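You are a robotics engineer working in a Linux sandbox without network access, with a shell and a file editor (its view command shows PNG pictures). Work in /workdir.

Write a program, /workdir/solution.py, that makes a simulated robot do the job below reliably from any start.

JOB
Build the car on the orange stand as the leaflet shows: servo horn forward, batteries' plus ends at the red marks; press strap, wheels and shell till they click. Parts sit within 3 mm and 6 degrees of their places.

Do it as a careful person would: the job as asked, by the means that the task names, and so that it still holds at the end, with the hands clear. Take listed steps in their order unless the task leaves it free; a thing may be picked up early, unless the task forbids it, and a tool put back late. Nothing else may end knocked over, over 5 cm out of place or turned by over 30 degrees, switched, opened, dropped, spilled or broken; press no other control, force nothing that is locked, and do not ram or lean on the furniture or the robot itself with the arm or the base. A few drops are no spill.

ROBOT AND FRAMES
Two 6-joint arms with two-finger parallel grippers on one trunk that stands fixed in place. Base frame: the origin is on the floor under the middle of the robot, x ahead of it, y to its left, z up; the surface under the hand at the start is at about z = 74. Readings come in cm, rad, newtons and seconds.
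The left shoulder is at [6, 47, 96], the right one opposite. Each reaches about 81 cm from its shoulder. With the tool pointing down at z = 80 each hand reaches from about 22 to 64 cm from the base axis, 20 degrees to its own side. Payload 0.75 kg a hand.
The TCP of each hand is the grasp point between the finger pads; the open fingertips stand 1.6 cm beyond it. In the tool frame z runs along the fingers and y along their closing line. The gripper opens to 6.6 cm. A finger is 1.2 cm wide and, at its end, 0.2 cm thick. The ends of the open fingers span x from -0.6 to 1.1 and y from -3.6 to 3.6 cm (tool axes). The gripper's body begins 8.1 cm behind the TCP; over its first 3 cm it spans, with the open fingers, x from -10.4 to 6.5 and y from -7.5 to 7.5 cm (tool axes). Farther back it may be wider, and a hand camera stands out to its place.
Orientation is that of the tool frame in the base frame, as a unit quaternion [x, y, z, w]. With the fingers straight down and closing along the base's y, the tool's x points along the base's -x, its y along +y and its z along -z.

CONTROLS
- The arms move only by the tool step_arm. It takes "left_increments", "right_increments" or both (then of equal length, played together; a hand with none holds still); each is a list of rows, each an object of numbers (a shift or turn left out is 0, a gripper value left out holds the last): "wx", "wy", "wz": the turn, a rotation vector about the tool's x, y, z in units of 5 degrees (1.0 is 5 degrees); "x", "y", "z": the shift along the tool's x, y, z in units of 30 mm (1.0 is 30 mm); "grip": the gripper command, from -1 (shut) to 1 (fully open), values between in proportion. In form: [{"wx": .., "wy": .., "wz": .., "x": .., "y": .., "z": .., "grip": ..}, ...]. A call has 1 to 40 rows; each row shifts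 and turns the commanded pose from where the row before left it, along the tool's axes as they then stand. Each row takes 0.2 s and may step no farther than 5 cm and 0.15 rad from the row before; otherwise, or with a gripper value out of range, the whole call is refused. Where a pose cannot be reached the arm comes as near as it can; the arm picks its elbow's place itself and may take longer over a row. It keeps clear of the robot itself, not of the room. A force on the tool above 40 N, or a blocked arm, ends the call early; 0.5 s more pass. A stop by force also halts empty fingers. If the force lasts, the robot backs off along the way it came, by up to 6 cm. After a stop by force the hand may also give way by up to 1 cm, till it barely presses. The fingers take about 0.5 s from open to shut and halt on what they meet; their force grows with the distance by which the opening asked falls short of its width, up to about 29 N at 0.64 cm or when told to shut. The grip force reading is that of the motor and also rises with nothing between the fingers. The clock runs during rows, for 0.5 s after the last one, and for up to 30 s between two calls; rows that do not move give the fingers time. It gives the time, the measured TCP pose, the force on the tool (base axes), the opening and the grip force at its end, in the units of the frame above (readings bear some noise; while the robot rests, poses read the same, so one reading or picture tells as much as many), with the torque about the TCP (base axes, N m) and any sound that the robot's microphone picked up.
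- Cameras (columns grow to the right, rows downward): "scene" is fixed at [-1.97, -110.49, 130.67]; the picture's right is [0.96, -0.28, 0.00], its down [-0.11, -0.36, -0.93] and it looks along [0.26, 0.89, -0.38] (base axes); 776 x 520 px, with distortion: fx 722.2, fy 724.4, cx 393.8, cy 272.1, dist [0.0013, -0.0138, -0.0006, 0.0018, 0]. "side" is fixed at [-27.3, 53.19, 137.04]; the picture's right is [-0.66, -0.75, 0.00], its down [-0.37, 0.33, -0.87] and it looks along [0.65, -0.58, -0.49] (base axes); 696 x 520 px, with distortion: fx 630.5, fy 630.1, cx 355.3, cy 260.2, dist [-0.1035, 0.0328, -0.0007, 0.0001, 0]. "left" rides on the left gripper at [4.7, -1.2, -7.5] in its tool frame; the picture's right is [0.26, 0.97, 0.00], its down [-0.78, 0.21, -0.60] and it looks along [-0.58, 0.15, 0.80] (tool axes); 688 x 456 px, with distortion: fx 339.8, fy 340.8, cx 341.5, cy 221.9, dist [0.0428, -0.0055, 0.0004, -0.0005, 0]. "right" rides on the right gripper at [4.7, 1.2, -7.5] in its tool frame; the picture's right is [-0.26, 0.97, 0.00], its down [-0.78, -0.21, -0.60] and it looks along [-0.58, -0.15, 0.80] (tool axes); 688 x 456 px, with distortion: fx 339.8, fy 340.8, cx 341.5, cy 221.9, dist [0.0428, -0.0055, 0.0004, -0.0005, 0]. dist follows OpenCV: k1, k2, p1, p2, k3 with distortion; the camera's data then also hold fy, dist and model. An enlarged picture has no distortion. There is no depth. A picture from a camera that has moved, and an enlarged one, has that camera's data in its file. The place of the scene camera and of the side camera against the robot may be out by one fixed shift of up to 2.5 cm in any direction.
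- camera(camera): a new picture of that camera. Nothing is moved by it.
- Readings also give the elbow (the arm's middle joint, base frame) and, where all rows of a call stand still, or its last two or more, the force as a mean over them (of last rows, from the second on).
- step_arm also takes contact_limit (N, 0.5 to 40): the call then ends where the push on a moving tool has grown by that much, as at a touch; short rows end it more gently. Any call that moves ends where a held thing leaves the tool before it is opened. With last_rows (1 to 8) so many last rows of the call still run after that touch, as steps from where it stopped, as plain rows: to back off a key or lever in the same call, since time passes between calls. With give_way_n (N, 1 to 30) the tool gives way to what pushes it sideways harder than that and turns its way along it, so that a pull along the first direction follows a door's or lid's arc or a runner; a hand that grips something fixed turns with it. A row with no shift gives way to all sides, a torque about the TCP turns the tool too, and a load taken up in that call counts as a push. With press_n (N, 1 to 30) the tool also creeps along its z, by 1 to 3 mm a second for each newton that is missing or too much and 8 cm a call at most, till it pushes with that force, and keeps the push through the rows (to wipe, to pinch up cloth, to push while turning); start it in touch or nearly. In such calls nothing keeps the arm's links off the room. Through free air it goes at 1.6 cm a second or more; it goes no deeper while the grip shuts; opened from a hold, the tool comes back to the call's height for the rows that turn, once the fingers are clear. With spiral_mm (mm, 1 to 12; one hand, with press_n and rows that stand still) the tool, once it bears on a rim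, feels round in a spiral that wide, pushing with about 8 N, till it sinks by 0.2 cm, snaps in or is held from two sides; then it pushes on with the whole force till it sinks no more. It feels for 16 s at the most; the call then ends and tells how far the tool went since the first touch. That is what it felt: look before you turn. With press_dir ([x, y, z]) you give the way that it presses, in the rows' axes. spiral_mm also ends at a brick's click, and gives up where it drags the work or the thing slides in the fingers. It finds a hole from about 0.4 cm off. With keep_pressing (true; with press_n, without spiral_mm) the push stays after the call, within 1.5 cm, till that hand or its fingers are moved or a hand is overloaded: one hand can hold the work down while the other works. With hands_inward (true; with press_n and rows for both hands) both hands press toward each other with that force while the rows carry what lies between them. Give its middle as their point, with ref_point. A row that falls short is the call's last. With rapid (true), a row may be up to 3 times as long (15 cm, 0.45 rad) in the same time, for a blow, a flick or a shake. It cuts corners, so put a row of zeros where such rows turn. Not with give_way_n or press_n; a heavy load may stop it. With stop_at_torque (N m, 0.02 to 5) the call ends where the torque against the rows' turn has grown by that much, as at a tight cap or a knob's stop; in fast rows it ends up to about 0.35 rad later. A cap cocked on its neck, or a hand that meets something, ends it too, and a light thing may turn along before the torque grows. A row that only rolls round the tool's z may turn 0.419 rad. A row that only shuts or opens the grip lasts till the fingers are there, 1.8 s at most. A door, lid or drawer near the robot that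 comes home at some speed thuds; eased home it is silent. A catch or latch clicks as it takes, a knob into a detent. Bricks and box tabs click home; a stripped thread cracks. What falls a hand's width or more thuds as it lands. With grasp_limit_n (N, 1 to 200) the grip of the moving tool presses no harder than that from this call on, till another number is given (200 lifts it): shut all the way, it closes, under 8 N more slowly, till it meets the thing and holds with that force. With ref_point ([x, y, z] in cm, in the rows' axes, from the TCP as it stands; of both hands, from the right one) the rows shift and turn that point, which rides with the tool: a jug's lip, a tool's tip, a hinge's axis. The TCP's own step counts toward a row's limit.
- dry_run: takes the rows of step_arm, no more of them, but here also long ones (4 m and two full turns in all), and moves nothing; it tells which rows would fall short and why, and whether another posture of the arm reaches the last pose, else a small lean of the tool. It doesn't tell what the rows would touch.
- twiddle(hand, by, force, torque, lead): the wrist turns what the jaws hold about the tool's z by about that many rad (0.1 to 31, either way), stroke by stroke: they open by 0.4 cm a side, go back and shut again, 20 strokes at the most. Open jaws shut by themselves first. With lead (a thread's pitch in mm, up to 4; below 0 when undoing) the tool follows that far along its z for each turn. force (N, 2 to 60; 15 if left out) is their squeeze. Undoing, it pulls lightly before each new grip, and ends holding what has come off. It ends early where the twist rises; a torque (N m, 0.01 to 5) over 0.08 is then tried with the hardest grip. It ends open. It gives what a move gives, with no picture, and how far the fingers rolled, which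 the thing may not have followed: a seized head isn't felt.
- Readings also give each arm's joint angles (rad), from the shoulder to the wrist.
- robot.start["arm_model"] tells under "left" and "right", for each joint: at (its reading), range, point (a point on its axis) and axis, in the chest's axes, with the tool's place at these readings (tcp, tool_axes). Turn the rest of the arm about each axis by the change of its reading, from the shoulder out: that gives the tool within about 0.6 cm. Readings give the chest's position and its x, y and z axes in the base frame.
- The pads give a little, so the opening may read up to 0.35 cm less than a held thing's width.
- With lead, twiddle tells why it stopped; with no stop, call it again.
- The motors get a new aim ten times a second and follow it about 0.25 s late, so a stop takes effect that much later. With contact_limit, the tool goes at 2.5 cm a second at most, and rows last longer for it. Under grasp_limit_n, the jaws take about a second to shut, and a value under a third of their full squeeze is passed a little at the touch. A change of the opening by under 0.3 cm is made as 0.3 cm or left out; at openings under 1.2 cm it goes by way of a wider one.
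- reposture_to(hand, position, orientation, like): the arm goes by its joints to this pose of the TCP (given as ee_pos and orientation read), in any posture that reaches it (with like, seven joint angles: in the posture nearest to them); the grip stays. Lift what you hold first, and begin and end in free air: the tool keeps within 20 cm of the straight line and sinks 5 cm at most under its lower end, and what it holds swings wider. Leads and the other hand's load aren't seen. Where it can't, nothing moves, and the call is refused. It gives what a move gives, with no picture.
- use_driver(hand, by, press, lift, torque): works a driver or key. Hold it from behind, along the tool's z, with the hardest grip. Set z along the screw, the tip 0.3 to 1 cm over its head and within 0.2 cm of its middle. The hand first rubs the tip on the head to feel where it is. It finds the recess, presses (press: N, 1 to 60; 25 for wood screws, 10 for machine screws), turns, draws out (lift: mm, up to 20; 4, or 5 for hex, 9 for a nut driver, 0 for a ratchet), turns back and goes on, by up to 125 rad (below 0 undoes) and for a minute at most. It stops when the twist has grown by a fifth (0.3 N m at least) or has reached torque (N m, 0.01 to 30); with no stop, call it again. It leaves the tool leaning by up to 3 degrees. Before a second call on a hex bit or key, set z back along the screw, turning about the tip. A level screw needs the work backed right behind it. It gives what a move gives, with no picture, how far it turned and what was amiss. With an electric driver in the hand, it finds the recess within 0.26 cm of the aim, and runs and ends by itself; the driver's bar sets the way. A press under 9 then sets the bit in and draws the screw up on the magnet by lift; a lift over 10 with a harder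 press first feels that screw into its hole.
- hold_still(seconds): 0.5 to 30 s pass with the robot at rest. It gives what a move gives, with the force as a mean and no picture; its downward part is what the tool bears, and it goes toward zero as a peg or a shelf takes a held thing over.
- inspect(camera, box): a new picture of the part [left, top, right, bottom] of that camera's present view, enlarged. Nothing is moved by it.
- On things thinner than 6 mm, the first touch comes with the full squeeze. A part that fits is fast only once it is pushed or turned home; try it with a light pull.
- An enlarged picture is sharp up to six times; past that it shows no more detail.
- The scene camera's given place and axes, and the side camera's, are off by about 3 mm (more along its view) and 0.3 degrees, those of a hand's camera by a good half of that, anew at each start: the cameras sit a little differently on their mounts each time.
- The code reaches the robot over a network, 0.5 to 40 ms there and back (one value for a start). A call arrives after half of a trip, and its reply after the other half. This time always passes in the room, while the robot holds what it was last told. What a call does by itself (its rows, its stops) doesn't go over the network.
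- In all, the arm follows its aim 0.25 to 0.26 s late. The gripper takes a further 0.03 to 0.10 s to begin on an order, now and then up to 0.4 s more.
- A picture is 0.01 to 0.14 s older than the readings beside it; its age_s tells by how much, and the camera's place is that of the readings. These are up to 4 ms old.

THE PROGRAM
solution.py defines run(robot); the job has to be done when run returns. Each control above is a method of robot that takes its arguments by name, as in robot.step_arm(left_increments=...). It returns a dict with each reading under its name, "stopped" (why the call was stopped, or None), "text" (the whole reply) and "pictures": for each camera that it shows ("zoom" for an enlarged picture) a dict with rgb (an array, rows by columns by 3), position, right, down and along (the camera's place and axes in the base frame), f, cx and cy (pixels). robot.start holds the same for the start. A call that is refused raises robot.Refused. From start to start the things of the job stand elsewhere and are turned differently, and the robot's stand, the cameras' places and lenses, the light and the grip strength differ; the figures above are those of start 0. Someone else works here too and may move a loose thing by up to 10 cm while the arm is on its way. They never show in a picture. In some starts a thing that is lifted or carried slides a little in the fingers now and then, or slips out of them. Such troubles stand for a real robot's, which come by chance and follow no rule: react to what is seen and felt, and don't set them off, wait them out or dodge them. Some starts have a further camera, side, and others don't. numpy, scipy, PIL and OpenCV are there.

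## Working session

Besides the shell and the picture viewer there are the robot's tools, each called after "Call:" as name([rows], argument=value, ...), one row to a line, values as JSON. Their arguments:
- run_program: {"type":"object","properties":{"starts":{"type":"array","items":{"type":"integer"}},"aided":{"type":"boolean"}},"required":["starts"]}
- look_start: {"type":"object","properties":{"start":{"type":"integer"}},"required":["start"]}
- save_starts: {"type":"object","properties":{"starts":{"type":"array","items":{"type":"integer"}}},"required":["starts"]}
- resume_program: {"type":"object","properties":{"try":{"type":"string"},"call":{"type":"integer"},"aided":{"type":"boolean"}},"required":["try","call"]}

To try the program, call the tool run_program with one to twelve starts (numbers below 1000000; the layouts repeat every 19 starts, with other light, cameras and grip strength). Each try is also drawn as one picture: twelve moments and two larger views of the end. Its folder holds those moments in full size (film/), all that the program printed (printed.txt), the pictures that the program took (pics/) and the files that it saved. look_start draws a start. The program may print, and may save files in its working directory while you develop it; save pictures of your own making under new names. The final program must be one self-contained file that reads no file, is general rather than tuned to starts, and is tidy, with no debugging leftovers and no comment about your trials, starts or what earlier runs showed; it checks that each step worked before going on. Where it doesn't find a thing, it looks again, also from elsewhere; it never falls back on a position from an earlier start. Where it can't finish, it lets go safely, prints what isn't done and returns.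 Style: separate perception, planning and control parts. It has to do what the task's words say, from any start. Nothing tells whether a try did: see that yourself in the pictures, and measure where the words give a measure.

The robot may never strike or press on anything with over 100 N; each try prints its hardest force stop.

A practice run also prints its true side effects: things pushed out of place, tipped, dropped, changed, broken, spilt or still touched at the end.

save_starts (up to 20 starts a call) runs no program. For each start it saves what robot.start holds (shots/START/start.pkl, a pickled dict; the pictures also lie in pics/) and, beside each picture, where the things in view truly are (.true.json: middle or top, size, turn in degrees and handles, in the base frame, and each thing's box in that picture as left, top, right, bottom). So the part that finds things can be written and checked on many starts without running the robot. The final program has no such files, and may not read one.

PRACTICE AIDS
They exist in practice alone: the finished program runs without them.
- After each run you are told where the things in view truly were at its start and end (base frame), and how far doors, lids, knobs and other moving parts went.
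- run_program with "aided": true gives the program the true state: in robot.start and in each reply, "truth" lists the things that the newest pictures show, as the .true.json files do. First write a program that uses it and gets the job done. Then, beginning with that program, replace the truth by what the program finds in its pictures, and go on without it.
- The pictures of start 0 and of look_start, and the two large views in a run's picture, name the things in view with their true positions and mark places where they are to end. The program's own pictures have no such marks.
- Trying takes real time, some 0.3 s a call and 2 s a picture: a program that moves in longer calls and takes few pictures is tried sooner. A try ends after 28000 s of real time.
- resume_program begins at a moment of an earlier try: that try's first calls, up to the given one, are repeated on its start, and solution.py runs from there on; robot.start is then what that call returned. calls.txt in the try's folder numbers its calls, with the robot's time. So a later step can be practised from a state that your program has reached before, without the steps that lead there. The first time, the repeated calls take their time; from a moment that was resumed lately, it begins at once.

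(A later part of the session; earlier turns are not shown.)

```bash
cd /workdir; cat src/28_scene.py
```

```text
# ======================================================================================
# Perception: what is where
# ======================================================================================

def find_fingers(views, opening):
    """The camera's pose from the fingertips, as views of the open fingers show it. Their frames are the stated one."""
    fingers = Shape(finger_solids(opening)[::2])
    knuckles = [(Shape(finger_solids(opening)[1::2], -0.6), np.eye(4))]
    starts = [pose(shift) for shift in np.vstack([np.zeros(3), 0.3 * np.eye(3), -0.3 * np.eye(3)])]
    fits = [fit_shape(views, fingers, start, stiffness(0.3, 0.4 * DEG), knuckles, 0.35, np.eye(4)) for start in starts]
    frame, score, _ = max(fits, key=lambda fit: fit[1])
    return inverse(frame) @ views[0].frame, score


def find_leaflet(views, stand):
    """The leaflet's pose behind the stand that best parts what looks like paper from what looks like mat."""
    eyes, points, votes = [], [], []
    for view in views:
        rows, columns = np.mgrid[2:view.height:5, 2:view.width:5].reshape(2, -1)
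        spots = view.on_plane(np.c_[columns, rows], TABLE_Z)
        local = carry(inverse(stand), spots)
        near = (np.abs(local[:, 0] - 12) < 7) & (np.abs(local[:, 1]) < 34)
        near[near] = ~hidden(view, spots[near], [(STAND, stand)])
        eyes.append(view.frame[:3, 3]), points.append(spots[near])
        votes.append((0.3 + 0.7 * colours(view)["paper"] - 1.3 * colours(view)["mat"])[rows, columns][near])

    def frame(place):
        return stand @ flat_pose(place[0], place[1], -CHASSIS_HEIGHT, place[2] * DEG)

    def score(place):
        local = inverse(frame(place))
        return sum(vote[LEAFLET.hides(carry(local, eye), carry(local, spots))].sum() for eye, spots, vote in zip(eyes, points, votes))

    place = np.array([11.0, 0, 0])
    for span in (8, 3, 1.5):
        for axis in (1, 0, 2):
            place = max((place + step * np.eye(3)[axis] for step in sorted(np.linspace(-span, span, 13), key=abs)), key=score)
    return frame(place)


def spokes_up_front(views, frame, before=None):
    """A wheel's pose turned so that its spokes are on the side where a view shows them; its other face is dark.
    Where no view shows a face, they stay on the side where they were before."""
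    turned = frame @ flat_pose(0, 0, 0, math.pi)
    view = max(views, key=lambda view: abs(unit(carry(inverse(frame), view.frame[:3, 3]))[1]))
    eye = carry(inverse(frame), view.frame[:3, 3])
    if abs(unit(eye)[1]) < 0.15:
        return turned if before is not None and frame[:3, 1] @ before[:3, 1] < 0 else frame
    angles = np.linspace(0, math.pi, 40)
    rim = np.c_[np.cos(angles), 0 * angles, np.sin(angles)] * np.sign(eye[2])
    face, wall = (np.percentile(sample(paint_map(view, "grey"), view.project(carry(frame, np.vstack(
        [radius * rim + 0.48 * np.sign(eye[1]) * Y for radius in radii])))), share)
        for radii, share in (((0.6, 0.7, 0.78), 75), ((0.95, 1.05), 50)))
    note("   spokes", float(face - wall), eye[1])  #D
    return frame if (face - wall > 0.2) == (eye[1] > 0) else turned


def refit(views, shape, frame, prior, obstacles, steps):
    """A sighting of a shape near a pose, sought from each of these steps. The farther off, the crisper it has to be."""
    def merit(fit):
        step = difference(fit[0], frame)
        return fit[2] - 0.15 * (np.linalg.norm(step[:3]) + min(shape.radius, 2) * np.linalg.norm(step[3:]))

    best = max((fit_shape(views, shape, nudged(frame, step), prior, obstacles, 0.25) for step in steps), key=merit)
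    return Sighting(views, shape, best[0], prior, obstacles, 0.05)


def find_held(view, part, tool):
    """Sights a part between the fingers, where it can slide and swivel but not move along their closing line."""
    axes = tool[:3, :3]
    prior = stiffness((0.2, 0.04, 0.12), np.array([1, 3, 1.5]) * DEG, axes)
    steps = [np.r_[axes @ (x, 0, z), swivel * DEG * axes[:, 1]]
             for x, z, swivel in itertools.product((-0.3, 0, 0.3), (-0.25, 0, 0.25, 0.5), (-10, 0, 10))]
    return max((refit([view], shape, tool @ part.held, prior, [], steps) for shape in part.kind.gripped), key=lambda seen: seen.crispness)


class Part:
    """`propped` tells that it does not simply lie flat, `held` is its pose in the hand, `step` is set once it is seated,
    `views` have shown it since it was last touched, and `barred` are the tool poses at which it could not be taken."""

    def __init__(self, kind, frame, propped=False, views=()):
        self.kind, self.frame, self.propped, self.views = kind, frame, propped, list(views)
        self.step = self.held = None
        self.barred = []

    @property
    def middle(self):
        return carry(self.frame, self.kind.shape.middle)


class Scene:
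    CELL = 0.5

    def __init__(self):
        self.base, self.stand = np.eye(4), None
        self.fixtures = []
        self.racks = []
        self.parts = []
        self.last_seen = {}
        axes = [np.arange(low, high, self.CELL) for low, high in REACHABLE.T]
        self.cells = np.stack(np.meshgrid(*axes, [TABLE_Z], indexing="ij"), -1)[:, :, 0]
        self.bare = np.zeros(self.cells.shape[:2], bool)

    def shapes(self, *without):
        return [(part.kind.shape, part.frame) for part in self.parts if part not in without]

    def obstacles(self, *without):
        stand = [] if self.stand is None else [(STAND, self.stand)]
        return stand + [(PLINTH, self.base)] + self.fixtures + self.racks + self.shapes(*without)

    def loose(self, kind):
        return [part for part in self.parts if part.kind is kind and part.step is None]

    def forget(self, part):
        self.parts.remove(part)
        self.last_seen[part.kind] = part.middle

    def undone(self):
        return [step for step in STEPS if not any(part.step is step for part in self.parts)]

    def note_seated(self, part):
        """A part that needs no press may have fallen right into a seat."""
        kind = part.kind
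        for step in self.undone():
            if step.kind is kind and not kind.clicks and kind.misfit(part.frame, self.stand @ step.seat) < kind.play:
                part.step, part.frame = step, self.stand @ step.seat

    def missing(self, kind):
        return sum(step.kind is kind for step in STEPS) - sum(part.kind is kind for part in self.parts)

    def has_racks(self, kind):
        shape, count = (WHEEL_RACK, 2) if kind is WHEELS else (BATTERY_RACK, 1)
        return sum(known is shape for known, _ in self.racks) == count

    def on_chassis(self, spot):
        local = carry(inverse(self.stand), spot)
        return abs(local[0]) < 7.5 and abs(local[1]) < 4 and local[2] > -1

    def by_stand(self, spot):
        return (np.abs(carry(inverse(self.stand), spot)[:2]) < (10, 7)).all()

    def floor(self, spot):
        """The point under a spot on which a part would lie."""
        for height, supports in ((0.53, [(STAND, self.stand)]), (0.4, self.racks)):
            if any(shape.depth(carry(inverse(frame), (*spot[:2], TABLE_Z + 0.2))) < 0 for shape, frame in supports):
                return np.r_[spot[:2], TABLE_Z + height]
        return np.r_[spot[:2], TABLE_Z]

    def vacant(self, *without):
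        """The cells where nothing is known to stand."""
        points = self.cells + 0.3 * Z
        return np.all([shape.bounds.depth(carry(inverse(frame), points)) > 0.15 for shape, frame in self.obstacles(*without)], axis=0)

    def in_sight(self, view):
        """The cells where a view would show a small part whole."""
        points = self.cells + 0.8 * Z
        local = carry(inverse(view.frame), points)
        seen = (local[..., 2] > 1) & (np.linalg.norm(local, axis=-1) < 42) & view.inside(view.pixels(local), 10)
        seen[seen] = ~hidden(view, points[seen], [])
        seen = cv2.erode(seen.astype(np.uint8), np.ones((7, 7), np.uint8)) > 0
        seen[seen] = ~hidden(view, points[seen], self.obstacles())
        return seen

    def note_base(self, first, second):
        """The robot's base lies midway between where its two arms make it out to be."""
        self.base = nudged(first, difference(second, first) / 2)

    def note_mat(self, view):
        local = carry(inverse(view.frame), self.cells)
        pixels = view.pixels(local)
        self.bare |= (local[..., 2] > 1) & view.inside(pixels, 4) & (sample(cv2.blur(colours(view)["mat"], (5, 5)), pixels) > 0.4)

    def note_racks(self, view):
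        """Finds racks. A wheel is taken to stand in each cradle, spokes outward, until a close look tells more."""
        cells = blobs(view, "yellow", TABLE_Z + 1, BATTERIES.areas, self.obstacles())
        for kind, shape, areas, least in ((BATTERIES, BATTERY_RACK, (40, 130), 0.25), (WHEELS, WHEEL_RACK, (12, 60), 0.7)):
            spots = blobs(view, "rack", TABLE_Z + 0.4, areas, self.obstacles(), self.racks)
            for spot in spots + ([np.median(cells, axis=0)] if shape is BATTERY_RACK and len(cells) > 2 else []):
                if self.has_racks(kind):
                    break
                seen = recognise([view], shape, np.r_[spot[:2], TABLE_Z], [np.eye(4)], self.obstacles())
                note("   rack", areas, seen)  #D
                if seen.beats(0.85, least, 0.5):
                    outward = seen.frame[:3, 1] @ (seen.frame - self.stand)[:3, 3] > 0
                    frame = seen.frame @ flat_pose(0, 0, 0, 0 if outward else math.pi)
                    self.racks.append((shape, frame))
                    if shape is WHEEL_RACK:
                        self.parts += [Part(WHEELS, frame @ pose((0, y, 1.63)), propped=True) for y in (-2.3, 2.3)]

    def note_stand(self, views):
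        """The stand's pose by one arm's present views, which cancels the error in that camera's place."""
        prior = stiffness((0.15, 0.15, 0.03), np.array([0.05, 0.05, 0.3]) * DEG)
        frame, score, _ = fit_shape(views, STAND, self.stand, prior, self.shapes(), 0.15)
        note("  stand", difference(frame, self.stand)[:3], yaw_of(frame) / DEG, score)  #D
        if score < 0.5:
            return self.stand
        self.stand = nudged(self.stand, 0.4 * difference(frame, self.stand))
        for part in self.parts:
            if part.step is not None:
                part.frame = self.stand @ part.step.seat
        return frame

    def spots(self, view, kind):
        """Places in a view where a part of this kind may be that is not known yet."""
        height = TABLE_Z + max(0.9, kind.shape.middle[2] + kind.rests[0][2, 3])
        return blobs(view, kind.paint, height, kind.areas, self.obstacles(), self.racks if kind is WHEELS else [])

    def spots_on_chassis(self, view, kind):
        """Places on the chassis where a view shows more of a kind's paint than the known things account for."""
        alike = [(shape if shape is kind.shape else shape.painted(kind.paint), frame) for shape, frame in self.obstacles()
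                 if shape is kind.shape or kind.paint in shape.paints]
        return [spot for spot in blobs(view, kind.paint, self.stand[2, 3] + 1, kind.areas, [], alike) if self.on_chassis(spot)]

    def sight_lying(self, views, kind, spot, rests, obstacles):
        """A sighting of a part that lies in one of these ways on whatever is under it."""
        floor, finalists = self.floor(spot), 4 * len(rests) - 1
        seen = recognise(views, kind.shape, floor, rests, obstacles, finalists=finalists)
        under = self.floor(carry(seen.frame, kind.shape.middle))
        return seen if under[2] == floor[2] else recognise(views, kind.shape, under, rests, obstacles, finalists=finalists)

    def identify(self, view, kind, spot, known=None):
        """The part that an enlarged view shows at a spot, or None. `known` is the one that was there before."""
        obstacles, sightings, fallen = self.obstacles(known), [], kind in self.last_seen
        if known is not None and (known.propped or fallen):
            steps = [np.r_[0.4 * shift, 0, 0, 0] for shift in (0 * X, X, Y, -X, -Y)]
            sightings.append(refit([view], kind.shape, known.frame, PROPPED if known.propped else ON_TABLE, obstacles, steps))
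        for rests in (kind.rests[:1], kind.rests[1:]):
            if rests and not self.on_chassis(spot) and (fallen or all(seen.merit < 1.3 for seen in sightings)):
                sightings.append(self.sight_lying([view], kind, spot, rests, obstacles))
        seen = max(sightings, key=lambda seen: seen.merit)
        unmoved = known is not None and np.linalg.norm(carry(seen.frame, kind.shape.middle) - known.middle) < 0.6
        earlier = known.views[:3] if unmoved and fallen else []
        seen = max(sightings, key=lambda seen: seen.merit + sum(
            Sighting([other], kind.shape, seen.frame, PROPPED, obstacles, 0.1).merit for other in earlier))
        note("   see", kind.name, seen)  #D
        KEEP.append(("identify", kind.name, view, seen.frame, spot))  #D
        edges, visible = (0.55, 0.3) if known is not None else (0.78 if fallen else 0.55, 0.55)
        if not seen.beats(edges, 0.1, visible) or seen.merit < 0.88:
            return None
        frame = spokes_up_front([view], seen.frame, known and known.frame) if kind is WHEELS else seen.frame
        return Part(kind, frame, known is not None and known.propped and seen is sightings[0], [view] + earlier)

    def identify_askew(self, views, kind, spot):
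        """The part that enlarged views from two sides show near a spot, lying on anything and anyhow; or None."""
        known, points = self.obstacles(), np.vstack([kind.shape.middles, kind.shape.corners])
        covers = known + [(kind.backdrop, part.frame) for part in self.parts if part.kind is kind]
        sightings = [seen for seen in recognise_askew(views, kind, spot, covers)
                     if -0.25 - 0.04 * kind.shape.radius < room(carry(seen.frame, points), 0, known) < 1.0]
        seen = askew = max(sightings, key=lambda seen: seen.merit + seen.crispness, default=None)
        note("   askew", kind.name, seen, LAST.get("truth") and [(t["centre"], t["tilt"], t["yaw"]) for t in LAST["truth"] if kind.name in t["name"].split()[-1]])  #D
        KEEP.extend(("askew", kind.name, view, pose(spot) if seen is None else seen.frame, spot, [(p.kind.name, p.frame) for p in self.parts], self.stand, self.racks) for view in views)  #D
        if askew is not None and askew.frame[2, 3] < self.stand[2, 3] - 1:
            flat = self.sight_lying(views, kind, carry(askew.frame, kind.shape.middle), kind.rests, covers)
            seen = flat if flat.merit > askew.merit - 0.05 else askew
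            note("   askew flat", flat, seen is flat)  #D
        if seen is None or not seen.beats(0.55, 0.1, 0.3) or seen.merit < 0.88:
            return None
        part = Part(kind, spokes_up_front(views, seen.frame) if kind is WHEELS else seen.frame, seen is askew, views)
        self.note_seated(part)
        return part

    def find_near(self, views, part):
        """Sights a part that may sit askew near its pose on the chassis."""
        steps = [np.r_[shift, 0, 0, 0] for shift in 0.4 * np.array([0 * Z, Z, Z + X, Z - X, Z + Y, Z - Y, 2 * Z])]
        return refit(views, part.kind.shape, part.frame, stiffness(0.2, 5 * DEG), self.obstacles(part), steps)
```

```bash
cd /workdir; cat src/35_plan.py
```

```text
# ======================================================================================
# Planning: room for the hand, grips and routes
# ======================================================================================

SNUG, LET_GO = 0.3, 0.18
STEEPEST = 78 * DEG
RELAY_COST = 2.5
PLANNING_TIME = 12


def ring(xs, ys, z, across, along):
    """Points round a rectangle."""
    grid = np.stack(np.meshgrid(np.linspace(*xs, across), np.linspace(*ys, along), [z], indexing="ij"), -1)[:, :, 0]
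    return np.vstack([grid[0], grid[-1], grid[1:-1, 0], grid[1:-1, -1]])


FINGER_POINTS = np.vstack(
    [ring((-0.495 - 0.36 * up, 0.495 + 0.195 * up), (0.1 * up, 0.15 + 0.45 * up), -up, 5 + int(0.7 * up), 2 + int(0.5 * up))
     for up in (0, 0.2, 0.45, *np.arange(0.75, 5.2, 0.4))]
    + [ring((-2.9, 2.7), (0.4, 2.5), -up, 5, 3) for up in (5.7, 7, 8.5)])
BODY_POINTS = np.vstack(
    [ring((-3.5, 3.5), (-7.5, 7.5), -up, 4, 8) for up in (9.7, 13, 17)]
    + [ring((2.8, 7.2), (-3.4, 3.4), -up, 3, 4) for up in (7.8, 10, 12.5)]
    + [ring((-10.8, -4), (-3, 3), -up, 4, 4) for up in (10.5, 14, 18)]
    + [ring((-4.5, 4.5), (-4.5, 4.5), -up, 4, 4) for up in (21, 25)])


def hand_points(opening):
    finger = FINGER_POINTS + opening / 2 * Y
    return np.vstack([finger, finger * (1, -1, 1), BODY_POINTS])


HAND_MARGINS = 0.02 + 0.01 * np.minimum(-hand_points(0)[:, 2], 10) ** 2


def hand_room(tool, opening, obstacles):
    return room(carry(tool, hand_points(opening)), HAND_MARGINS, obstacles)


def table_room(tools, opening):
    """For many tool poses at once, the hand's room over the table."""
    return (tools[:, 2, :3] @ hand_points(opening).T - HAND_MARGINS).min(1) + tools[:, 2, 3] - TABLE_Z


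def lean_cost(tool):
    lean = math.acos(np.clip(-tool[2, 2], -1, 1))
    return (lean / (15 * DEG)) ** 2 if lean < STEEPEST else np.inf


def strain(arm, tool):
    """How awkward a pose is for the arm; infinite beyond its safe reach."""
    joints = arm.calibration.joints(tool) if lean_cost(tool) < np.inf else None
    if joints is None:
        return np.inf
    low, high = arm.linkage.limits.T
    bend = joints[2] - arm.linkage.crook
    if (joints < low + 0.08).any() or (joints > high - 0.08).any() or bend < 0.3 or joints[4] < 0.25:
        return np.inf
    return lean_cost(tool) + 30 * max(0.0, 0.93 - bend) ** 2 + 0.1 * abs(joints[5])


class Placing:
    """The ways for an arm to hold a part at any of some poses. `entry` is the way that the tool leaves them, or None if it
    backs out along itself, and `barred` are tool poses that have failed there."""

    def __init__(self, arm, kind, frames, obstacles, spare, entry=Z, lead=2.0, margin=0.0, barred=()):
        self.arm, self.kind, self.obstacles, self.spare, self.margin, self.barred = arm, kind, obstacles, spare, margin, barred
        self.frames = np.vstack([frame @ kind.twins for frame in frames])
        self.entry, self.lead = entry, lead
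        self.known = {}

    def away(self, tool, distance):
        """The tool's pose when it has left by this distance or, backing out, risen by it."""
        return shifted(tool, distance * (tool[:3, 2] / tool[2, 2] if self.entry is None else self.entry))

    def best(self, grip):
        """The cost and the part's pose, of all its twins, that suit this grip best."""
        if grip not in self.known:
            self.known[grip] = np.inf, None
            tools = self.frames @ grip.frame
            usable = np.nonzero(tools[:, 2, 2] < -math.cos(STEEPEST))[0]
            usable = usable[table_room(tools[usable], grip.width + self.spare) > self.margin]
            for k in usable[np.argsort(tools[usable, 2, 2])]:
                if lean_cost(tools[k]) < self.known[grip][0]:
                    cost = max(strain(self.arm, tools[k]), strain(self.arm, self.away(tools[k], self.lead)))
                    if cost < self.known[grip][0] and self.fits(tools[k], grip.width):
                        self.known[grip] = cost, self.frames[k]
        return self.known[grip]

    def ease(self, origin=None):
        """The least cost of any grip, with that of its lean where the part is to come from."""
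        leans = [0 if origin is None else min(0.5 * lean_cost(origin @ grip.frame), 100) for grip in self.kind.grips]
        return min(grip.cost + lean + self.best(grip)[0] for grip, lean in zip(self.kind.grips, leans))

    def fits(self, tool, width):
        if any(np.linalg.norm(difference(tool, other) * (1, 1, 1, 3, 3, 3)) < 0.6 for other in self.barred):
            return False
        return all(hand_room(frame, opening, self.obstacles) > self.margin for frame, opening in
                   ((tool, width), (tool, width + self.spare), *((self.away(tool, share * self.lead), width) for share in (0.5, 1))))


def best_grip(kind, first, second):
    """The grip that serves both placings at the least cost, with that cost; the grip is None if none does."""
    best = np.inf, None
    known, fresh = sorted(((second, 1.0), (first, 0.5)), key=lambda pair: -len(pair[0].known))
    for grip in sorted(kind.grips, key=lambda g: g.cost):
        cost = grip.cost
        for placing, weight in (known, fresh):
            if cost < best[0]:
                cost += weight * placing.best(grip)[0]
        if cost < best[0]:
            best = cost, grip
    return best


def between(start, end, step=0.07):
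    count = max(1, math.ceil(np.abs(end - start).max() / step))
    return [start + (end - start) * (k + 1) / count for k in range(count)]


def straight(arm, start, end, spacing=1.0):
    """Postures along the straight line between two tool poses; None where it leaves the arm's reach."""
    step = difference(end, start)
    count = max(1, math.ceil(np.linalg.norm(step[:3]) / spacing))
    path = [arm.calibration.joints(nudged(start, step * (k + 1) / count)) for k in range(count)]
    return None if any(joints is None for joints in path) else path


def raised(arm, tool, height, retreat):
    """The posture for a tool pose lifted to a height and drawn towards the shoulder, farther if its reach needs it."""
    inward = unit((arm.linkage.root[:3, 3] - tool[:3, 3]) * (1, 1, 0))
    for extra in np.arange(0, 12, 0.5):
        joints = arm.calibration.joints(shifted(tool, max(0, height - tool[2, 3]) * Z + (retreat + extra) * inward))
        if joints is not None and joints[2] - arm.linkage.crook > 0.25:
            return joints
    return None


def low_ways(arm, start, goal):
    """Corners of ways that stay near the table, and turn the hand there, before they climb to the goal."""
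    first, sunk = arm.calibration.joints(start), raised(arm, shifted(goal, (start - goal)[2, 3] * Z), 0, 0)
    if sunk is None or first is None or goal[2, 3] < start[2, 3] + 3:
        return
    for share, lift, extra in sorted(itertools.product((0.8, 0.7, 0.6, 0.45, 0.3), (0, 2.2), (0, 1.5)),
                                     key=lambda way: way[0] * way[1] + (1 - way[0]) * (6 + way[2])):
        foot = arm.calibration.tool(np.r_[(first + share * (sunk - first))[:5], sunk[5]])
        low, high = start[2, 3] + lift, goal[2, 3] + extra
        yield [raised(arm, tool, height, 0) for tool, height in ((start, low), (foot, low), (foot, high), (goal, high))]


def high_ways(arm, start, goal):
    for height, retreat in ((0, 0), (80, 0), (83, 0), (85, 0), (87, 0), (85, 4), (90, 0), (90, 6), (94, 10), (100, 14)):
        yield [raised(arm, tool, height, retreat) for tool in (start, goal)]


def route(arm, start, goal, points, obstacles, laden):
    """Postures from one tool pose to another that keep the points clear. It climbs no more than it has to."""
    margins = np.clip(0.7 - 0.08 * points[:, 2], 0.7, 1.5)
    best = -np.inf, None
    for corners in itertools.chain(low_ways(arm, start, goal) if laden else (), high_ways(arm, start, goal)):
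        stops = [arm.calibration.joints(start), *corners, arm.calibration.joints(goal)]
        if any(joints is None for joints in stops):
            continue
        path = [joints for a, b in zip(stops, stops[1:]) if np.abs(a - b).max() > 1e-3 for joints in between(a, b)]
        tools = [arm.calibration.tool(joints) for joints in path]
        care = [np.clip(min(np.abs(difference(tool, end)).max() for end in (start, goal)) / 3 - 0.1, -0.1, 1) for tool in tools]
        clear = room(np.array([carry(tool, points) for tool in tools]), np.outer(care, margins), obstacles) if path else 1
        if clear > 0:
            if laden: note("  route", len(corners), len(path), np.array([t[2, 3] for t in tools[::max(1, len(tools) // 8)]]).round(1))  #D
            return path
        best = max(best, (clear, path), key=lambda pair: pair[0])
    return best[1] if best[0] > -0.4 else None


def raised_pose(arm, tool, rise):
    joints = raised(arm, tool, tool[2, 3] + rise, 0)
    return shifted(tool, rise * Z) if joints is None else arm.calibration.tool(joints)


def widest_opening(tool, grip, obstacles, least=SNUG, margin=0.0):
    """An opening at which the fingers are well clear both of the part and of what is round it."""
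    spares = (spare for spare in (1.8, 1.3, 0.9, 0.6) if hand_room(tool, grip.width + spare + 0.2, obstacles) > margin)
    return min(FULL_OPENING, grip.width + next(spares, least))


def pointing_down(position, yaw=0.0, lean=0.0):
    return pose(position, about_z(yaw) @ about_y(math.pi - lean))


def blocked(eye, spot, obstacles):
    """Whether something stands between the eye and the spot's near surroundings."""
    end = spot + 3 * unit(eye - spot)
    return any(shape.hides(carry(inverse(frame), eye), carry(inverse(frame), [end]))[0] for shape, frame in obstacles)


def vantage(arm, spot, obstacles, unlike=None):
    """A tool pose from which the camera sees the spot ahead of the fingers, and from another side than the view `unlike`;
    None if the arm has none."""
    mount = arm.calibration.mount
    sight = mount[:3, :3] @ unit((0, -0.3, 1))
    options = []
    for distance, lean, yaw in itertools.product((28, 32, 24), (0, 12, 24, 36, 48), (0, -25, -50, 25)):
        tool = pointing_down(spot, arm.sign * yaw * DEG, lean * DEG) @ pose(-mount[:3, 3] - distance * sight)
        if unlike is None or tool[:3, :3] @ sight @ unit(spot - unlike.frame[:3, 3]) < math.cos(22 * DEG):
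            options.append((strain(arm, tool) + abs(yaw) / 25 + abs(distance - 28) / 4, tool))
    usable = [(cost + 6 * blocked((tool @ mount)[:3, 3], spot + Z, obstacles), tool) for cost, tool in options
              if cost < np.inf and tool[2, 3] > TABLE_Z + 12 and room(carry(tool, hand_points(FULL_OPENING)), 3.0, obstacles) > 0]
    return min(usable, key=lambda option: option[0])[1] if usable else None


def side_glance(arm, obstacles):
    """A tool pose from which the camera sees from another side what is now under the fingers; None if the arm has none."""
    for roll, back in itertools.product((75, -75, 50, -50, 25, -25), (3, 1)):
        tool = arm.tool @ pose(rotation=about_z(roll * DEG)) @ pose((back, 0, -0.5))
        if strain(arm, tool) < np.inf and room(carry(tool, hand_points(FULL_OPENING)), 1.0, obstacles) > 0:
            return tool
    return None


class Move:
    """One arm takes a part from `source` to `target` with one grip, and from there it falls into `landing` (all poses of
    the part); `step` is None for the mat."""

    def __init__(self, part, first, second, step=None, surcharge=0.0):
        cost, self.grip = best_grip(part.kind, first, second)
        self.arm, self.part, self.step, self.cost = first.arm, part, step, cost + surcharge
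        self.first, self.second, self.mishaps = first, second, 0
        if self.grip is not None:
            self.source, self.target = first.best(self.grip)[1], second.best(self.grip)[1]
            self.landing = second.frames[0]


def lying(arm, part, scene, *frames):
    """The placing of a loose part. The hand backs out from under the chassis, and from under a part that it lets topple."""
    spot = frames[0][:3, 3]
    spare, entry = (SNUG, Z) if scene.on_chassis(spot) else (0.8, None if scene.by_stand(spot) or len(frames) > 1 else Z)
    return Placing(arm, part.kind, frames, scene.obstacles(part), spare, entry, 2.0 + (len(frames) > 1), barred=part.barred)


def stopovers(scene, part, rest, arms):
    """Poses at which the part can lie on the bare mat, the handiest for these arms first."""
    free, options = (scene.bare & scene.vacant(part)).astype(np.uint8), []
    reach = math.ceil(np.linalg.norm(part.kind.shape.corners, axis=1).max() / scene.CELL)
    stretch = sum(np.maximum(np.linalg.norm((scene.cells - arm.linkage.root[:3, 3])[..., :2], axis=-1) - 46, 0) ** 2 for arm in arms)
    stretch += 0.02 * np.linalg.norm(scene.cells - part.middle, axis=-1) ** 2
    for yaw in np.arange(0, 360, 30) * DEG:
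        corners = carry(flat_pose(0, 0, 0, yaw) @ rest, part.kind.shape.corners)[:, 1::-1] / scene.CELL + reach
        footprint = cv2.fillConvexPoly(np.zeros((2 * reach + 1,) * 2, np.uint8), cv2.convexHull(np.round(corners).astype(np.int32)), 1)
        clearance = scene.CELL * cv2.distanceTransform(cv2.erode(free, footprint, borderValue=0), cv2.DIST_L2, 3)
        costs = np.where(clearance > 0.9, stretch + 150 * np.maximum(2 - clearance, 0), np.inf)
        cells = np.argwhere((costs < np.inf))
        cells = cells[np.argsort(costs[tuple(cells.T)])]
        options += [(costs[tuple(cell)], scene.cells[tuple(cell)], yaw) for cell in cells[np.unique(cells // 4, axis=0, return_index=True)[1]]]
    return [flat_pose(*spot, yaw) @ rest for _, spot, yaw in sorted(options, key=lambda option: option[0])[:400]]


def plan_relay(scene, part, source, goal, twice=True):
    """The best move to the mat from where the goal can be reached, if need be by one more such move.
    Failing that, it is one that leaves the part in the open and as upright as can be."""
    kind, moves, tipped = part.kind, [], part.kind.tilt(part.frame) > 0.3
    for rest in kind.rests:
        headway = (50 if kind.tilt(rest) < kind.tilt(part.frame) - 0.3 else 100 if twice else np.inf) + kind.tilt(rest)
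        stops, least, patience, deadline = [], np.inf, np.inf, time.process_time() + PLANNING_TIME
        for frame in stopovers(scene, part, rest, (source.arm, goal.arm)):
            onward = RELAY_COST + min(best_grip(kind, lying(goal.arm, part, scene, frame), goal)[0], headway)
            if onward < least:
                stops.append((onward, lying(source.arm, part, scene, frame, *kind.askew(frame) * tipped)))
                moves.append(Move(part, source, stops[-1][1], surcharge=onward))
                least = min(least, moves[-1].cost)
            patience = min(patience, 72 if least < np.inf else np.inf) - 1
            if not patience or time.process_time() > deadline:
                break
        if twice and stops and least > 4 * RELAY_COST and rest is kind.rests[0]:
            onward, stop = min(stops[:24], key=lambda pair: pair[0] + pair[1].ease(part.frame if tipped else None))
            first = plan_relay(scene, part, source, stop, False)
            if first is not None:
                first.cost += onward
                moves.append(first)
        if any(move.cost < np.inf for move in moves) or not tipped:
            break
    return min((move for move in moves if move.cost < np.inf), key=lambda move: move.cost, default=None)


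def plan_put_down(scene, move):
    """Where the part can be laid with the hold that it has now, if need be with a little fall; None if nowhere."""
    arm, part = move.arm, move.part
    grip = Grip(inverse(part.held), move.grip.width, 0)
    places = [[] if scene.on_chassis(move.source[:3, 3]) else [move.source]]
    for frames in itertools.chain(places, (stopovers(scene, part, rest, [arm])[:72] for rest in part.kind.rests)):
        for lift in (0, 0.25, 0.5):
            options = [Placing(arm, part.kind, [shifted(frame, lift * Z)], scene.obstacles(part), SNUG).best(grip) for frame in frames]
            if any(cost < np.inf for cost, _ in options):
                return min(options, key=lambda option: option[0])[1]
    return None


def plan_among(scene, step, parts, arms, active):
    """The best move for one of these parts: to the seat if one grip serves well, otherwise to a better place on the mat."""
    kind = step.kind
    seat, entry = scene.stand @ step.release, scene.stand[:3, :3] @ step.entry
    obstacles = scene.obstacles(*parts) if len(parts) == 1 else scene.obstacles()
    seats = {arm: Placing(arm, kind, [seat], obstacles, LET_GO, entry, kind.lead, kind.berth) for arm in arms}
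    sources = [(part, lying(arm, part, scene, part.frame)) for arm in arms for part in parts]
    moves = [Move(part, source, seats[source.arm], step, 0.5 * (source.arm is not active)) for part, source in sources]
    if min(move.cost for move in moves) > RELAY_COST + 2:
        for part, source in sorted(sources, key=lambda pair: pair[1].ease())[:2]:
            if source.ease() < np.inf and (len(moves) == len(sources) or min(move.cost for move in moves) > 50):
                moves += filter(None, [plan_relay(scene, part, source, min(seats.values(), key=Placing.ease))])
    return min((move for move in moves if move.cost < np.inf), key=lambda move: move.cost, default=None)


def plan_move(scene, step, arms, active):
    """The next move for a step, or None. A part that has fallen by the stand is taken before the others."""
    loose = scene.loose(step.kind)
    fallen = [part for part in loose if scene.by_stand(part.middle)]
    choices = [[part] for part in fallen] + [[part for part in loose if part not in fallen]]
    return next(filter(None, (plan_among(scene, step, parts, arms, active) for parts in choices if parts)), None)
```

```bash
cd /workdir; cat src/50_arm.py src/30_kinematics.py; cat dev/x1.py dev/x3.py dev/build.py dev/dl.py dev/k.py
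```

```text
# ======================================================================================
# Control: one arm
# ======================================================================================

STILL = {"x": 0.0}


def grip_row(width):
    return {"grip": float(np.clip(2 * width / FULL_OPENING - 1, -1, 1))}


class Setback(Exception):
    """Something did not go as planned; the step can be tried again."""


class Interrupted(Setback):
    """A move ended early."""


class Friction:
    """Each joint rests within a band round its aim; the band's middle and width are learnt as it moves."""
    PRIOR = DEG * np.array([[0, 0, 0.13, 0], [0, 1.7, 0.5, 0.85], [0, 0.35, 0.15, 0.22],
                            [0, 0, 0.12, 0], [0, 0, 0.12, 0], [0, 0, 0.12, 0]])
    SPREADS = DEG * np.array([[0.02, 0.01, 0.1, 0.01], [0.3, 0.6, 0.2, 0.4], [0.15, 0.25, 0.1, 0.15],
                              [0.05, 0.1, 0.1, 0.05], [0.05, 0.1, 0.1, 0.05], [0.02, 0.01, 0.1, 0.01]])

    def __init__(self, linkage):
        self.linkage = linkage
        self.values = self.PRIOR.copy()
        self.covariances = np.array([np.diag(s ** 2) for s in self.SPREADS])

    def terms(self, joints, drive):
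        loads = self.linkage.loads(joints)
        return np.c_[np.ones(6), loads, -drive, -drive * np.abs(loads)]

    def aim(self, joints, drive):
        """The aim that leaves the joints here when they move with this sign (0 holds them)."""
        return joints - (self.terms(joints, drive) * self.values).sum(1)

    def learn(self, joints, aim, moved):
        drive = np.sign(moved)
        surprise = self.aim(joints, drive) - aim
        for joint, terms in enumerate(self.terms(joints, drive)):
            if abs(moved[joint]) > 0.3 * DEG and abs(surprise[joint]) < 1.5 * DEG:
                spread = self.covariances[joint] @ terms
                gain = spread / (terms @ spread + (0.2 * DEG) ** 2)
                self.values[joint] += gain * surprise[joint]
                self.covariances[joint] += np.diag(0.001 * self.SPREADS[joint] ** 2) - np.outer(gain, spread)


class Arm:
    LEAST_SLIP = DEG * np.array([0, 0.35, 0.35, 0.6, 0.7, 0.5])
    STIFFNESS = np.array([180, 270, 250, 55, 70, 30])

    def __init__(self, robot, side):
        start = robot.start
        self.robot, self.side = robot, side
        self.sign = 1 if side == "left" else -1
        chest = pose(start["chest position"], Rotation.from_matrix(np.transpose(start["chest axes"])).as_matrix())
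        self.linkage = Linkage(start["arm_model"][side], chest)
        self.friction = Friction(self.linkage)
        self.heard = ""
        self.read(start)
        self.aim = self.reading
        seat = inverse(self.reading) @ View(start["pictures"][side]).stated
        self.calibration = Calibration(self.linkage, seat, inverse(FINGERTIPS) @ seat)

    def read(self, reply):
        self.reply = reply
        self.reading = pose(reply[self.side + "_ee_pos"], Rotation.from_quat(reply[self.side + "_orientation"]).as_matrix())
        self.joints = self.linkage.joints(self.reading)
        self.opening = reply[self.side + "_grip_width"]

    @property
    def tool(self):
        return self.calibration.tool(self.joints)

    @property
    def clicked(self):
        return "snap" in self.heard or "click" in self.heard

    def rows_to(self, aim, pace=3.0):
        """Rows that take the commanded pose to this aim, at `pace` cm a row at most. They are rounded as the robot
        rounds them, so that the commanded pose stays known."""
        start, rows = self.aim, []
        step = difference(self.linkage.tool(aim), start)
        count = max(1, math.ceil(max(np.linalg.norm(step[:3]) / pace, np.linalg.norm(step[3:]) / min(0.14, 0.1 * pace))))
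        for k in range(count):
            local = inverse(self.aim) @ nudged(start, step * (k + 1) / count)
            shift, twist = local[:3, 3].round(2), turn_vector(local[:3, :3]).round(4)
            rows.append(dict(zip(("x", "y", "z", "wx", "wy", "wz"), np.r_[shift / 3, twist / (5 * DEG)].tolist())))
            self.aim = self.aim @ pose(shift, turn(twist))
        return rows

    def play(self, rows):
        for first in range(0, len(rows), 40):
            self.read(self.robot.step_arm(**{self.side + "_increments": rows[first:first + 40]}))
            self.heard += str(self.reply.get("heard", ""))
            TRACE.append((self.side, rows[first:first + 40], {}, {k: v for k, v in self.reply.items() if k not in ("pictures", "truth")}, self.aim, self.tool))  #D
            if self.reply["stopped"]:
                self.aim = self.reading
                raise Interrupted(self.reply["stopped"])

    def follow(self, path, pace=2.5, opening=None):
        """Moves through a list of postures, leading each joint by its friction, and rests at the last."""
        rows, last = [], self.joints
        for joints in path:
            moved, last = joints - last, joints
            aim = self.friction.aim(joints, np.clip(moved / (0.1 * DEG), -1, 1))
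            rows += self.rows_to(aim, pace)
        if rows:
            if opening is not None:
                rows[0].update(grip_row(opening))
            self.play(rows + [STILL] * 3 + self.rows_to(self.friction.aim(last, np.zeros(6))))
            self.friction.learn(self.joints, aim, moved)

    def hold(self):
        self.play(self.rows_to(self.friction.aim(self.joints, np.zeros(6))))

    def sync(self):
        """Sets the aim outright, which is needed wherever the robot may have changed it."""
        self.aim = self.linkage.tool(self.friction.aim(self.joints, np.zeros(6)))
        self.read(self.robot.reposture_to(hand=self.side, position=self.aim[:3, 3].tolist(),
                                          orientation=Rotation.from_matrix(self.aim[:3, :3]).as_quat().tolist()))

    def stroke(self, goal, pace=0.22):
        """A short straight move. Joints slip in jerks, so those with little to do stay stuck and the rest make up for them."""
        joints = self.calibration.joints(goal)
        if joints is None:
            raise Setback("the hand cannot reach")
        weights = np.r_[[1 / 0.02] * 3, [1 / (0.6 * DEG)] * 3]
        motion = self.calibration.motion(joints) * weights[:, None]
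        stuck = np.abs(joints - self.joints) < self.LEAST_SLIP
        left_out = motion[:, stuck] @ (joints - self.joints)[stuck]
        joints[stuck] = self.joints[stuck]
        joints[~stuck] += np.linalg.lstsq(motion[:, ~stuck], left_out, rcond=None)[0]
        drive = np.clip((joints - self.joints) / (0.03 * DEG), -1, 1)
        self.play(self.rows_to(self.friction.aim(self.joints, drive)) + self.rows_to(self.friction.aim(joints, drive), pace) + [STILL] * 2)
        return difference(goal, self.tool)[:3]

    def push(self, force):
        """Bears on what the tool touches with this force, by aiming each joint beyond it."""
        levers = self.calibration.motion(self.joints)[:3].T
        drive = np.clip(1.3 * levers @ unit(force) / np.maximum(np.linalg.norm(levers, axis=1), 3), -1, 1) ** 3
        aim = self.friction.aim(self.joints, drive) + levers @ force / 100 / self.STIFFNESS
        self.play(self.rows_to(aim, 1.0) + [STILL] * 3)

    def slide(self, goal, opening=None):
        path = straight(self, self.tool, goal)
        if path is None:
            raise Setback("the hand cannot reach")
        self.follow(path, 1.0, opening)

    def set_opening(self, width):
        self.play([grip_row(width)])

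    def holds(self, grip):
        return -0.45 < self.opening - grip.width < 0.3

    def look(self, *spots):
        """The hand camera's picture, then an enlarged one of each set of world points."""
        joints = self.joints
        views = [View(self.robot.camera(camera=self.side)["pictures"][self.side], self.calibration.camera(joints))]
        seen = camera_from_grid(views[0], views[0].frame)
        if seen is not None:
            expected = self.calibration.expected(joints, seen)
            seen[:2, 3] = expected + wrap(seen[:2, 3] - expected, GRID)
            self.calibration.learn(joints, seen)
            views[0].frame = seen
        views[0].mat = mat_colour(views[0])
        views[0].hand = [(Shape(finger_solids(self.opening), -0.08), views[0].frame @ inverse(self.calibration.mount))]
        return views + [self.zoom(views[0], points) for points in spots]

    def zoom(self, wide, points):
        view = View(self.robot.inspect(camera=self.side, box=wide.box_round(points))["pictures"]["zoom"], wide.frame)
        view.mat, view.hand = wide.mat, wide.hand
        return view


class Approach:
    """Strokes towards a tool pose from the side `back`. Each allows for how far the free ones before it missed."""

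    def __init__(self, arm, goal, back):
        self.arm, self.goal, self.back = arm, goal, back
        self.misses = []

    @property
    def error(self):
        return difference(self.arm.tool, self.goal)[:3]

    @property
    def gap(self):
        return self.error @ self.back

    def stroke(self, start, end, aside=0.0):
        """Strokes between two distances from the goal, and returns how far it missed its aim."""
        offset = aside + sum(self.misses) / (len(self.misses) + 0.5)
        self.arm.stroke(shifted(self.goal, start * self.back + offset), 1.0)
        return self.arm.stroke(shifted(self.goal, end * self.back + offset))

    def rehearse(self, end):
        miss = self.stroke(end + 1.1, end)
        if np.abs(miss).max() < 0.5:
            self.misses.append(miss)

    def settle(self, tolerance, tries=8):
        """Goes all the way, again and again until it rests within the tolerance (in the tool's axes). False if it never does."""
        blocked = 0
        for _ in range(tries):
            self.rehearse(0.0)
            blocked = blocked + 1 if self.gap > 0.4 else 0
            if blocked > 1:
                break
            if self.within(tolerance):
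                self.arm.hold()
                if self.within(tolerance):
                    return True
        self.arm.hold()
        return False

    def within(self, tolerance):
        note("    settle", self.error @ self.goal[:3, :3])  #D
        return (np.abs(self.error @ self.goal[:3, :3]) < tolerance).all()


# ======================================================================================
# Planning: the arm's geometry, and where it truly is for given readings
# ======================================================================================

def about_y(angle):
    c, s = math.cos(angle), math.sin(angle)
    return np.array([[c, 0, s], [0, 1, 0], [-s, 0, c]])


def about_z(angle):
    c, s = math.cos(angle), math.sin(angle)
    return np.array([[c, -s, 0], [s, c, 0], [0, 0, 1]])


class Linkage:
    """Waist, shoulder, elbow and a roll-pitch-roll wrist."""
    JOINTS = [0, 1, 3, 4, 5, 6]

    def __init__(self, model, chest):
        points, axes = np.array(model["point"]), np.array(model["axis"])
        upper, fore, hand = points[3] - points[1], points[5] - points[3], model["tcp"] - points[5]
        self.root = chest @ pose(points[1])
        self.lengths = np.linalg.norm([upper, fore, hand], axis=1)
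        self.crook = math.atan2(upper @ unit(fore * (1, 1, 0)), upper[2]) - model["at"][1]
        self.signs = np.sign([axes[0] @ Z, 1, 1, axes[4] @ fore, 1, axes[6] @ hand])
        self.limits = np.array(model["range"])[self.JOINTS]

    def tool(self, joints):
        upper, fore, hand = self.lengths
        waist = about_z(joints[0])
        forearm = waist @ about_y(joints[1] + joints[2])
        rotation = forearm @ about_z(joints[3]) @ about_y(joints[4]) @ about_z(joints[5])
        elbow = upper * waist @ about_y(joints[1] + self.crook)[:, 2]
        return self.root @ pose(elbow + fore * forearm[:, 2] + hand * rotation[:, 2], rotation)

    def joints(self, frame):
        """The joint angles for a tool pose, with the elbow up and the wrist unflipped; None beyond reach."""
        upper, fore, hand = self.lengths
        local = inverse(self.root) @ frame
        wrist = local[:3, 3] - hand * local[:3, 2]
        cosine = (wrist @ wrist - upper ** 2 - fore ** 2) / (2 * upper * fore)
        if abs(cosine) >= 1:
            return None
        bend, waist = math.acos(cosine), math.atan2(wrist[1], wrist[0])
        slope = (math.atan2(math.hypot(wrist[0], wrist[1]), wrist[2])
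                 - math.atan2(fore * math.sin(bend), upper + fore * cosine))
        rest = about_y(-slope - bend) @ about_z(-waist) @ local[:3, :3]
        return np.array([waist, slope - self.crook, bend + self.crook, math.atan2(rest[1, 2], rest[0, 2]),
                         math.acos(np.clip(rest[2, 2], -1, 1)), math.atan2(rest[2, 1], -rest[2, 0])])

    def loads(self, joints):
        """How heavily the arm's weight bears on each joint, as a share of the most that it can."""
        upper, fore = math.sin(joints[1] + self.crook), math.sin(joints[1] + joints[2])
        forearm = about_y(joints[1] + joints[2])
        wrist = forearm @ about_z(joints[3])
        hand = wrist @ about_y(joints[4])[:, 2]
        lever = np.array([-hand[1], hand[0], 0])
        return np.array([0, 0.55 * upper + 0.37 * fore + 0.08 * lever[1], 0.82 * fore + 0.18 * lever[1],
                         lever @ forearm[:, 2], lever @ wrist[:, 1], 0])


class Calibration:
    """Joint zeros, sag, the stand's place and the camera's seat, fitted to what the grid shows."""
    SPREADS = np.r_[[2.5 * DEG] * 6, [0.4 * DEG] * 6, 1.5, 1.5, 0.3, [0.5 * DEG] * 3, [0.2] * 3, [0.2 * DEG] * 3]
    NOISE = np.r_[[0.04] * 3, [0.1 * DEG] * 3]

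    def __init__(self, linkage, seat, mount):
        """`seat` is the camera's pose as stated from the read tool, `mount` its pose from the fingertips."""
        self.linkage, self.seat, self.mount = linkage, seat, mount
        self.values = np.zeros(len(self.SPREADS))
        self.covariance = np.diag(self.SPREADS ** 2)
        self.sightings = []
        self.origin = np.zeros(3)

    def ends(self, values):
        root = self.linkage.root
        stand = shifted(root @ nudged(np.eye(4), values[12:18]) @ inverse(root), self.origin)
        return stand, nudged(self.seat, values[18:24])

    @property
    def base(self):
        """The robot's base frame in the world."""
        return self.ends(self.values)[0]

    def camera(self, joints, values=None):
        values = self.values if values is None else values
        stand, seat = self.ends(values)
        return stand @ self.linkage.tool(joints + values[:6] + values[6:12] * self.linkage.loads(joints)) @ seat

    def tool(self, joints):
        return self.camera(joints) @ inverse(self.mount)

    def joints(self, frame):
        """The joint readings at which the tool truly has this pose; None beyond reach."""
        stand, seat = self.ends(self.values)
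        true = self.linkage.joints(inverse(stand) @ frame @ self.mount @ inverse(seat))
        if true is None:
            return None
        joints = true - self.values[:6]
        return joints - self.values[6:12] * self.linkage.loads(joints)

    def motion(self, joints):
        """How the tool moves with each joint."""
        here = self.tool(joints)
        return np.array([difference(self.tool(joints + step), here) for step in 1e-5 * np.eye(6)]).T / 1e-5

    def jacobian(self, joints):
        here = self.camera(joints)
        return np.array([difference(self.camera(joints, self.values + step), here)
                         for step in 1e-4 * np.eye(len(self.values))]).T / 1e-4

    def expected(self, joints, seen):
        """Where the camera should be, given how it is seen to be turned and how high it is."""
        here, jacobian = self.camera(joints), self.jacobian(joints)
        spread = jacobian @ self.covariance @ jacobian.T + np.diag(self.NOISE ** 2)
        gain = np.linalg.solve(spread[2:, 2:], spread[2:, :2]).T
        return here[:2, 3] + gain @ difference(seen, here)[2:]

    def learn(self, joints, seen):
        """Takes in a camera pose. The newest one counts most, so the model is truest where the arm is."""
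        for _ in range(1 if len(self.sightings) > 3 else 3):
            jacobian = self.jacobian(joints)
            newest = jacobian / self.NOISE[:, None], (difference(seen, self.camera(joints)) + jacobian @ self.values) / self.NOISE
            rows = np.vstack([np.diag(1 / self.SPREADS), 4 * newest[0]] + [s[0] for s in self.sightings])
            sides = np.concatenate([0 * self.SPREADS, 4 * newest[1]] + [s[1] for s in self.sightings])
            self.covariance = np.linalg.inv(rows.T @ rows)
            self.values = self.covariance @ rows.T @ sides
        self.sightings.append(newest)


from xb import *
import traceback,ld,zlib
def dump(scene):
    pickle.dump((list(KEEP),TRACE,scene.stand,scene.bare),open('keep.pkl','wb'))
    open('log.txt','w').write('\n'.join(LOG)+'\n')
WALL=[1300]
def run(robot):
    t=time.time();box=[]
    init=ld.Builder.__init__
    def wrapped(self,r): init(self,r);box.append(self)
    ld.Builder.__init__=wrapped
    class Spy:
        def __getattr__(self,name):
            f=getattr(real,name)
            if name!='camera': return f
            def g(**kw):
                r=f(**kw);LAST['truth']=r.get('truth');return r
            return g
    real,robot=robot,Spy()
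    import signal
    def alarm(*a): raise TimeoutError('wall clock')
    try: signal.signal(signal.SIGALRM,alarm);signal.alarm(WALL[0])
    except ValueError: note('no alarm')
    try: ld.run(robot)
    except Exception: note(traceback.format_exc());print(traceback.format_exc()[-300:])
    signal.alarm(0);dump(box[0].scene)
    print('time',round(time.time()-t),'sim',box[0].hands.active.reply['t'],'moves',sum(l.startswith('##') for l in LOG),'setbacks',sum(l.startswith('!!') for l in LOG),'MB',__import__('resource').getrusage(0).ru_maxrss//1024)
"""dev harness: forced drops"""
from xb import *
import traceback,ld,x1
CFG=dict(kinds=None,only=None,seed=0,modes=('late','hover'),limit=8,times=1)
class Done(Exception): pass
def truth(robot,name,S):
    out={}
    for cam in ('scene','side','left','right'):
        try: r=robot.camera(camera=cam)
        except Exception: continue
        for t in r.get('truth') or []:
            if name in t['name'].split()[-1]: out[tuple(t['centre'])]=(*(np.array(t['centre'])-S).round(1).tolist(),t.get('tilt'),t.get('yaw'))
    return list(out.values())
PER={}
def run(robot):
    for n in PER:
        if pickle.load(open(f'/workdir/shots/{n}/start.pkl','rb'))['left_ee_pos']==robot.start['left_ee_pos']: CFG.update(PER[n]);note('@@ cfg',n,PER[n])
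    rng=np.random.default_rng(int(abs(robot.start['left_ee_pos'][0]*100))+CFG['seed']);drops={};box=[]
    travel=ld.Hands.travel;play=ld.Arm.play;advance=ld.Builder.advance;undone=ld.Scene.undone;rehearse=ld.Approach.rehearse;state={};skipped=set()
    def S():
        s=state['b'].scene.stand[:3,3];return np.array([round((s[0]-38.7)/5)*5+38.7,round(s[1]/5)*5,74])
    def und(self): return [s for s in undone(self) if s not in skipped and (CFG['only'] is None or s.kind.name in CFG['only'])]
    def adv(self,step):
        state['step']=step;state['b']=self;state[step]=state.get(step,0)+1
        if state[step]>CFG['limit']*CFG['times'] and self.move is None:
            note('@@ SKIP',step.title,truth(robot,step.kind.name,S()));skipped.add(step)
            for p in list(self.scene.loose(step.kind)):
                if not p.propped or p.frame[2,3]>76 or abs(p.frame[1,3]-S()[1])<9: p.step=step;self.scene.fixtures.append((p.kind.shape,p.frame));break
            else:
                p=Part(step.kind,self.scene.stand@step.seat);p.step=step;self.scene.parts.append(p)
            return
        advance(self,step)
    def due():
        step=state.get('step');mv=state['b'].move if step else None
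        if mv is None or mv.step is None or drops.get(step,0)>=CFG['times'] or (CFG['kinds'] and step.kind.name not in CFG['kinds']): return None
        if state.get('move') is not mv: state['move']=mv;state['mode']=rng.choice(CFG['modes'])
        return state['mode']
    def trav(self,arm,goal,load=None,opening=None):
        state['arm']=load is not None and due() in ('late','carry')
        try: travel(self,arm,goal,load,opening)
        finally: state['arm']=False
    def reh(self,end):
        state['arm']=due()=='hover'
        try: rehearse(self,end)
        finally: state['arm']=False
    def pl(self,rows):
        if state.get('arm') and len(rows)>5:
            state['arm']=False;step=state['step'];drops[step]=drops.get(step,0)+1
            k=int(rng.integers(max(1,len(rows)-8) if state['mode']=='late' else 1,len(rows)-3));rows=[dict(r) for r in rows[:k+3]];w=self.opening
            rows[k].update(grip_row(w+0.9));play(self,rows+[STILL]*3);self.sync();play(self,[grip_row(0)])
            note('@@ drop',step.title,state['mode'],'tool',(inverse(state['b'].scene.stand)@self.tool)[:3,3],truth(robot,step.kind.name,S()),'t',round(time.time()-t0))
            raise Interrupted('forced drop')
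        play(self,rows)
    t0=time.time()
    ld.Hands.travel=trav;ld.Arm.play=pl;ld.Builder.advance=adv;ld.Scene.undone=und;ld.Approach.rehearse=reh;ld.Scout.LOOKS=8
    x1.run(robot)
import glob,re,sys
src=''.join(open(f).read() for f in sorted(glob.glob('/workdir/src/*.py')))
lines=[l for l in src.split('\n') if not l.rstrip().endswith('#D')]
out='\n'.join(lines).replace('except Interrupted as stop:','except Interrupted:')
out=re.sub(r'\n{4,}','\n\n\n',out)
out=re.sub(r'\n+(# =+\n# .*\n# =+\n)',r'\n\n\n\1',out)
out=out.rstrip('\n')+'\n'
compile(out,'solution.py','exec')
assert 'note(' not in out and 'KEEP' not in out and 'TRACE' not in out and 'LAST[' not in out
open(sys.argv[1] if len(sys.argv)>1 else '/workdir/solution.py','w').write(out)
print(len(out.split('\n')),'lines, longest',max(map(len,out.split('\n'))))
import sys,glob,re
for d in sorted(glob.glob(f'/workdir/runs/{sys.argv[1]}_start*'),key=lambda d:int(d.split('start')[1])):
    if len(sys.argv)>2 and d.split('start')[1] not in sys.argv[2:]: continue
    print('==',d.split('/')[-1]);last=None;n=0
    for l in open(d+'/log.txt'):
        l=l.rstrip()
        if l.startswith('@@'): o=l[:230]
        elif l.startswith('##'):
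            w=l.split();i=w.index('from');o='   '+w[i-2][0].upper()+('!' if w[i-1]=='True' else '~')+' '+re.sub(r' call.*','',' '.join(w[i+1:]))
        elif l.startswith('!!'):
            if 'forced' in l: continue
            o='     '+l[:70]
        elif l.startswith('   askew'): o='     '+re.sub(r'\[\(.*','',l)[:90]
        elif 'Traceback' in l or 'Error' in l: o=l
        else: continue
        k=re.sub(r'[-\d. ]','',o)
        if k==last: n+=1;continue
        if n: print('        (x%d more)'%n)
        n=0;last=k;print(o)
from calib import *
from xb import unstrip
SH=dict(motor=MOTOR,strap=STRAP,servo=SERVO,battery=BATTERY,wheel=WHEEL,shell=SHELL)
def load(run):
    K,T,S,*B=pickle.load(open(glob.glob(f'/workdir/runs/{run}/keep.pkl')[0],'rb'));out=[];load.bare=B
    for k in K:
        v=unstrip(k[2]);v.fingers=v.hand;v.hand=[];v.rgb=cv2.imdecode(v.rgb,1) if v.rgb.ndim<3 else v.rgb;out.append((k[0],k[1],v,*k[3:]))
    return out,T,S
if __name__=='__main__':
    K,T,S=load(sys.argv[1]);sel=eval('K['+sys.argv[2]+']') if ':' in sys.argv[2] else [k for k in K if k[0] in sys.argv[2] and (len(sys.argv)<4 or k[1] in sys.argv[3])]
    ims=[]
    for k in sel:
        im=draw(k[2],[(SH[k[1]],k[3])],gain=1.3);cv2.putText(im,f'{[id(x) for x in K].index(id(k))} {k[0]} {k[1]}',(5,25),0,0.9,(0,255,255),2);ims.append(im)
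    c=2 if len(ims)<=4 else 3 if len(ims)<=9 else 4
    tile(ims,c,sc={2:.9,3:.7,4:.55}[c])
```

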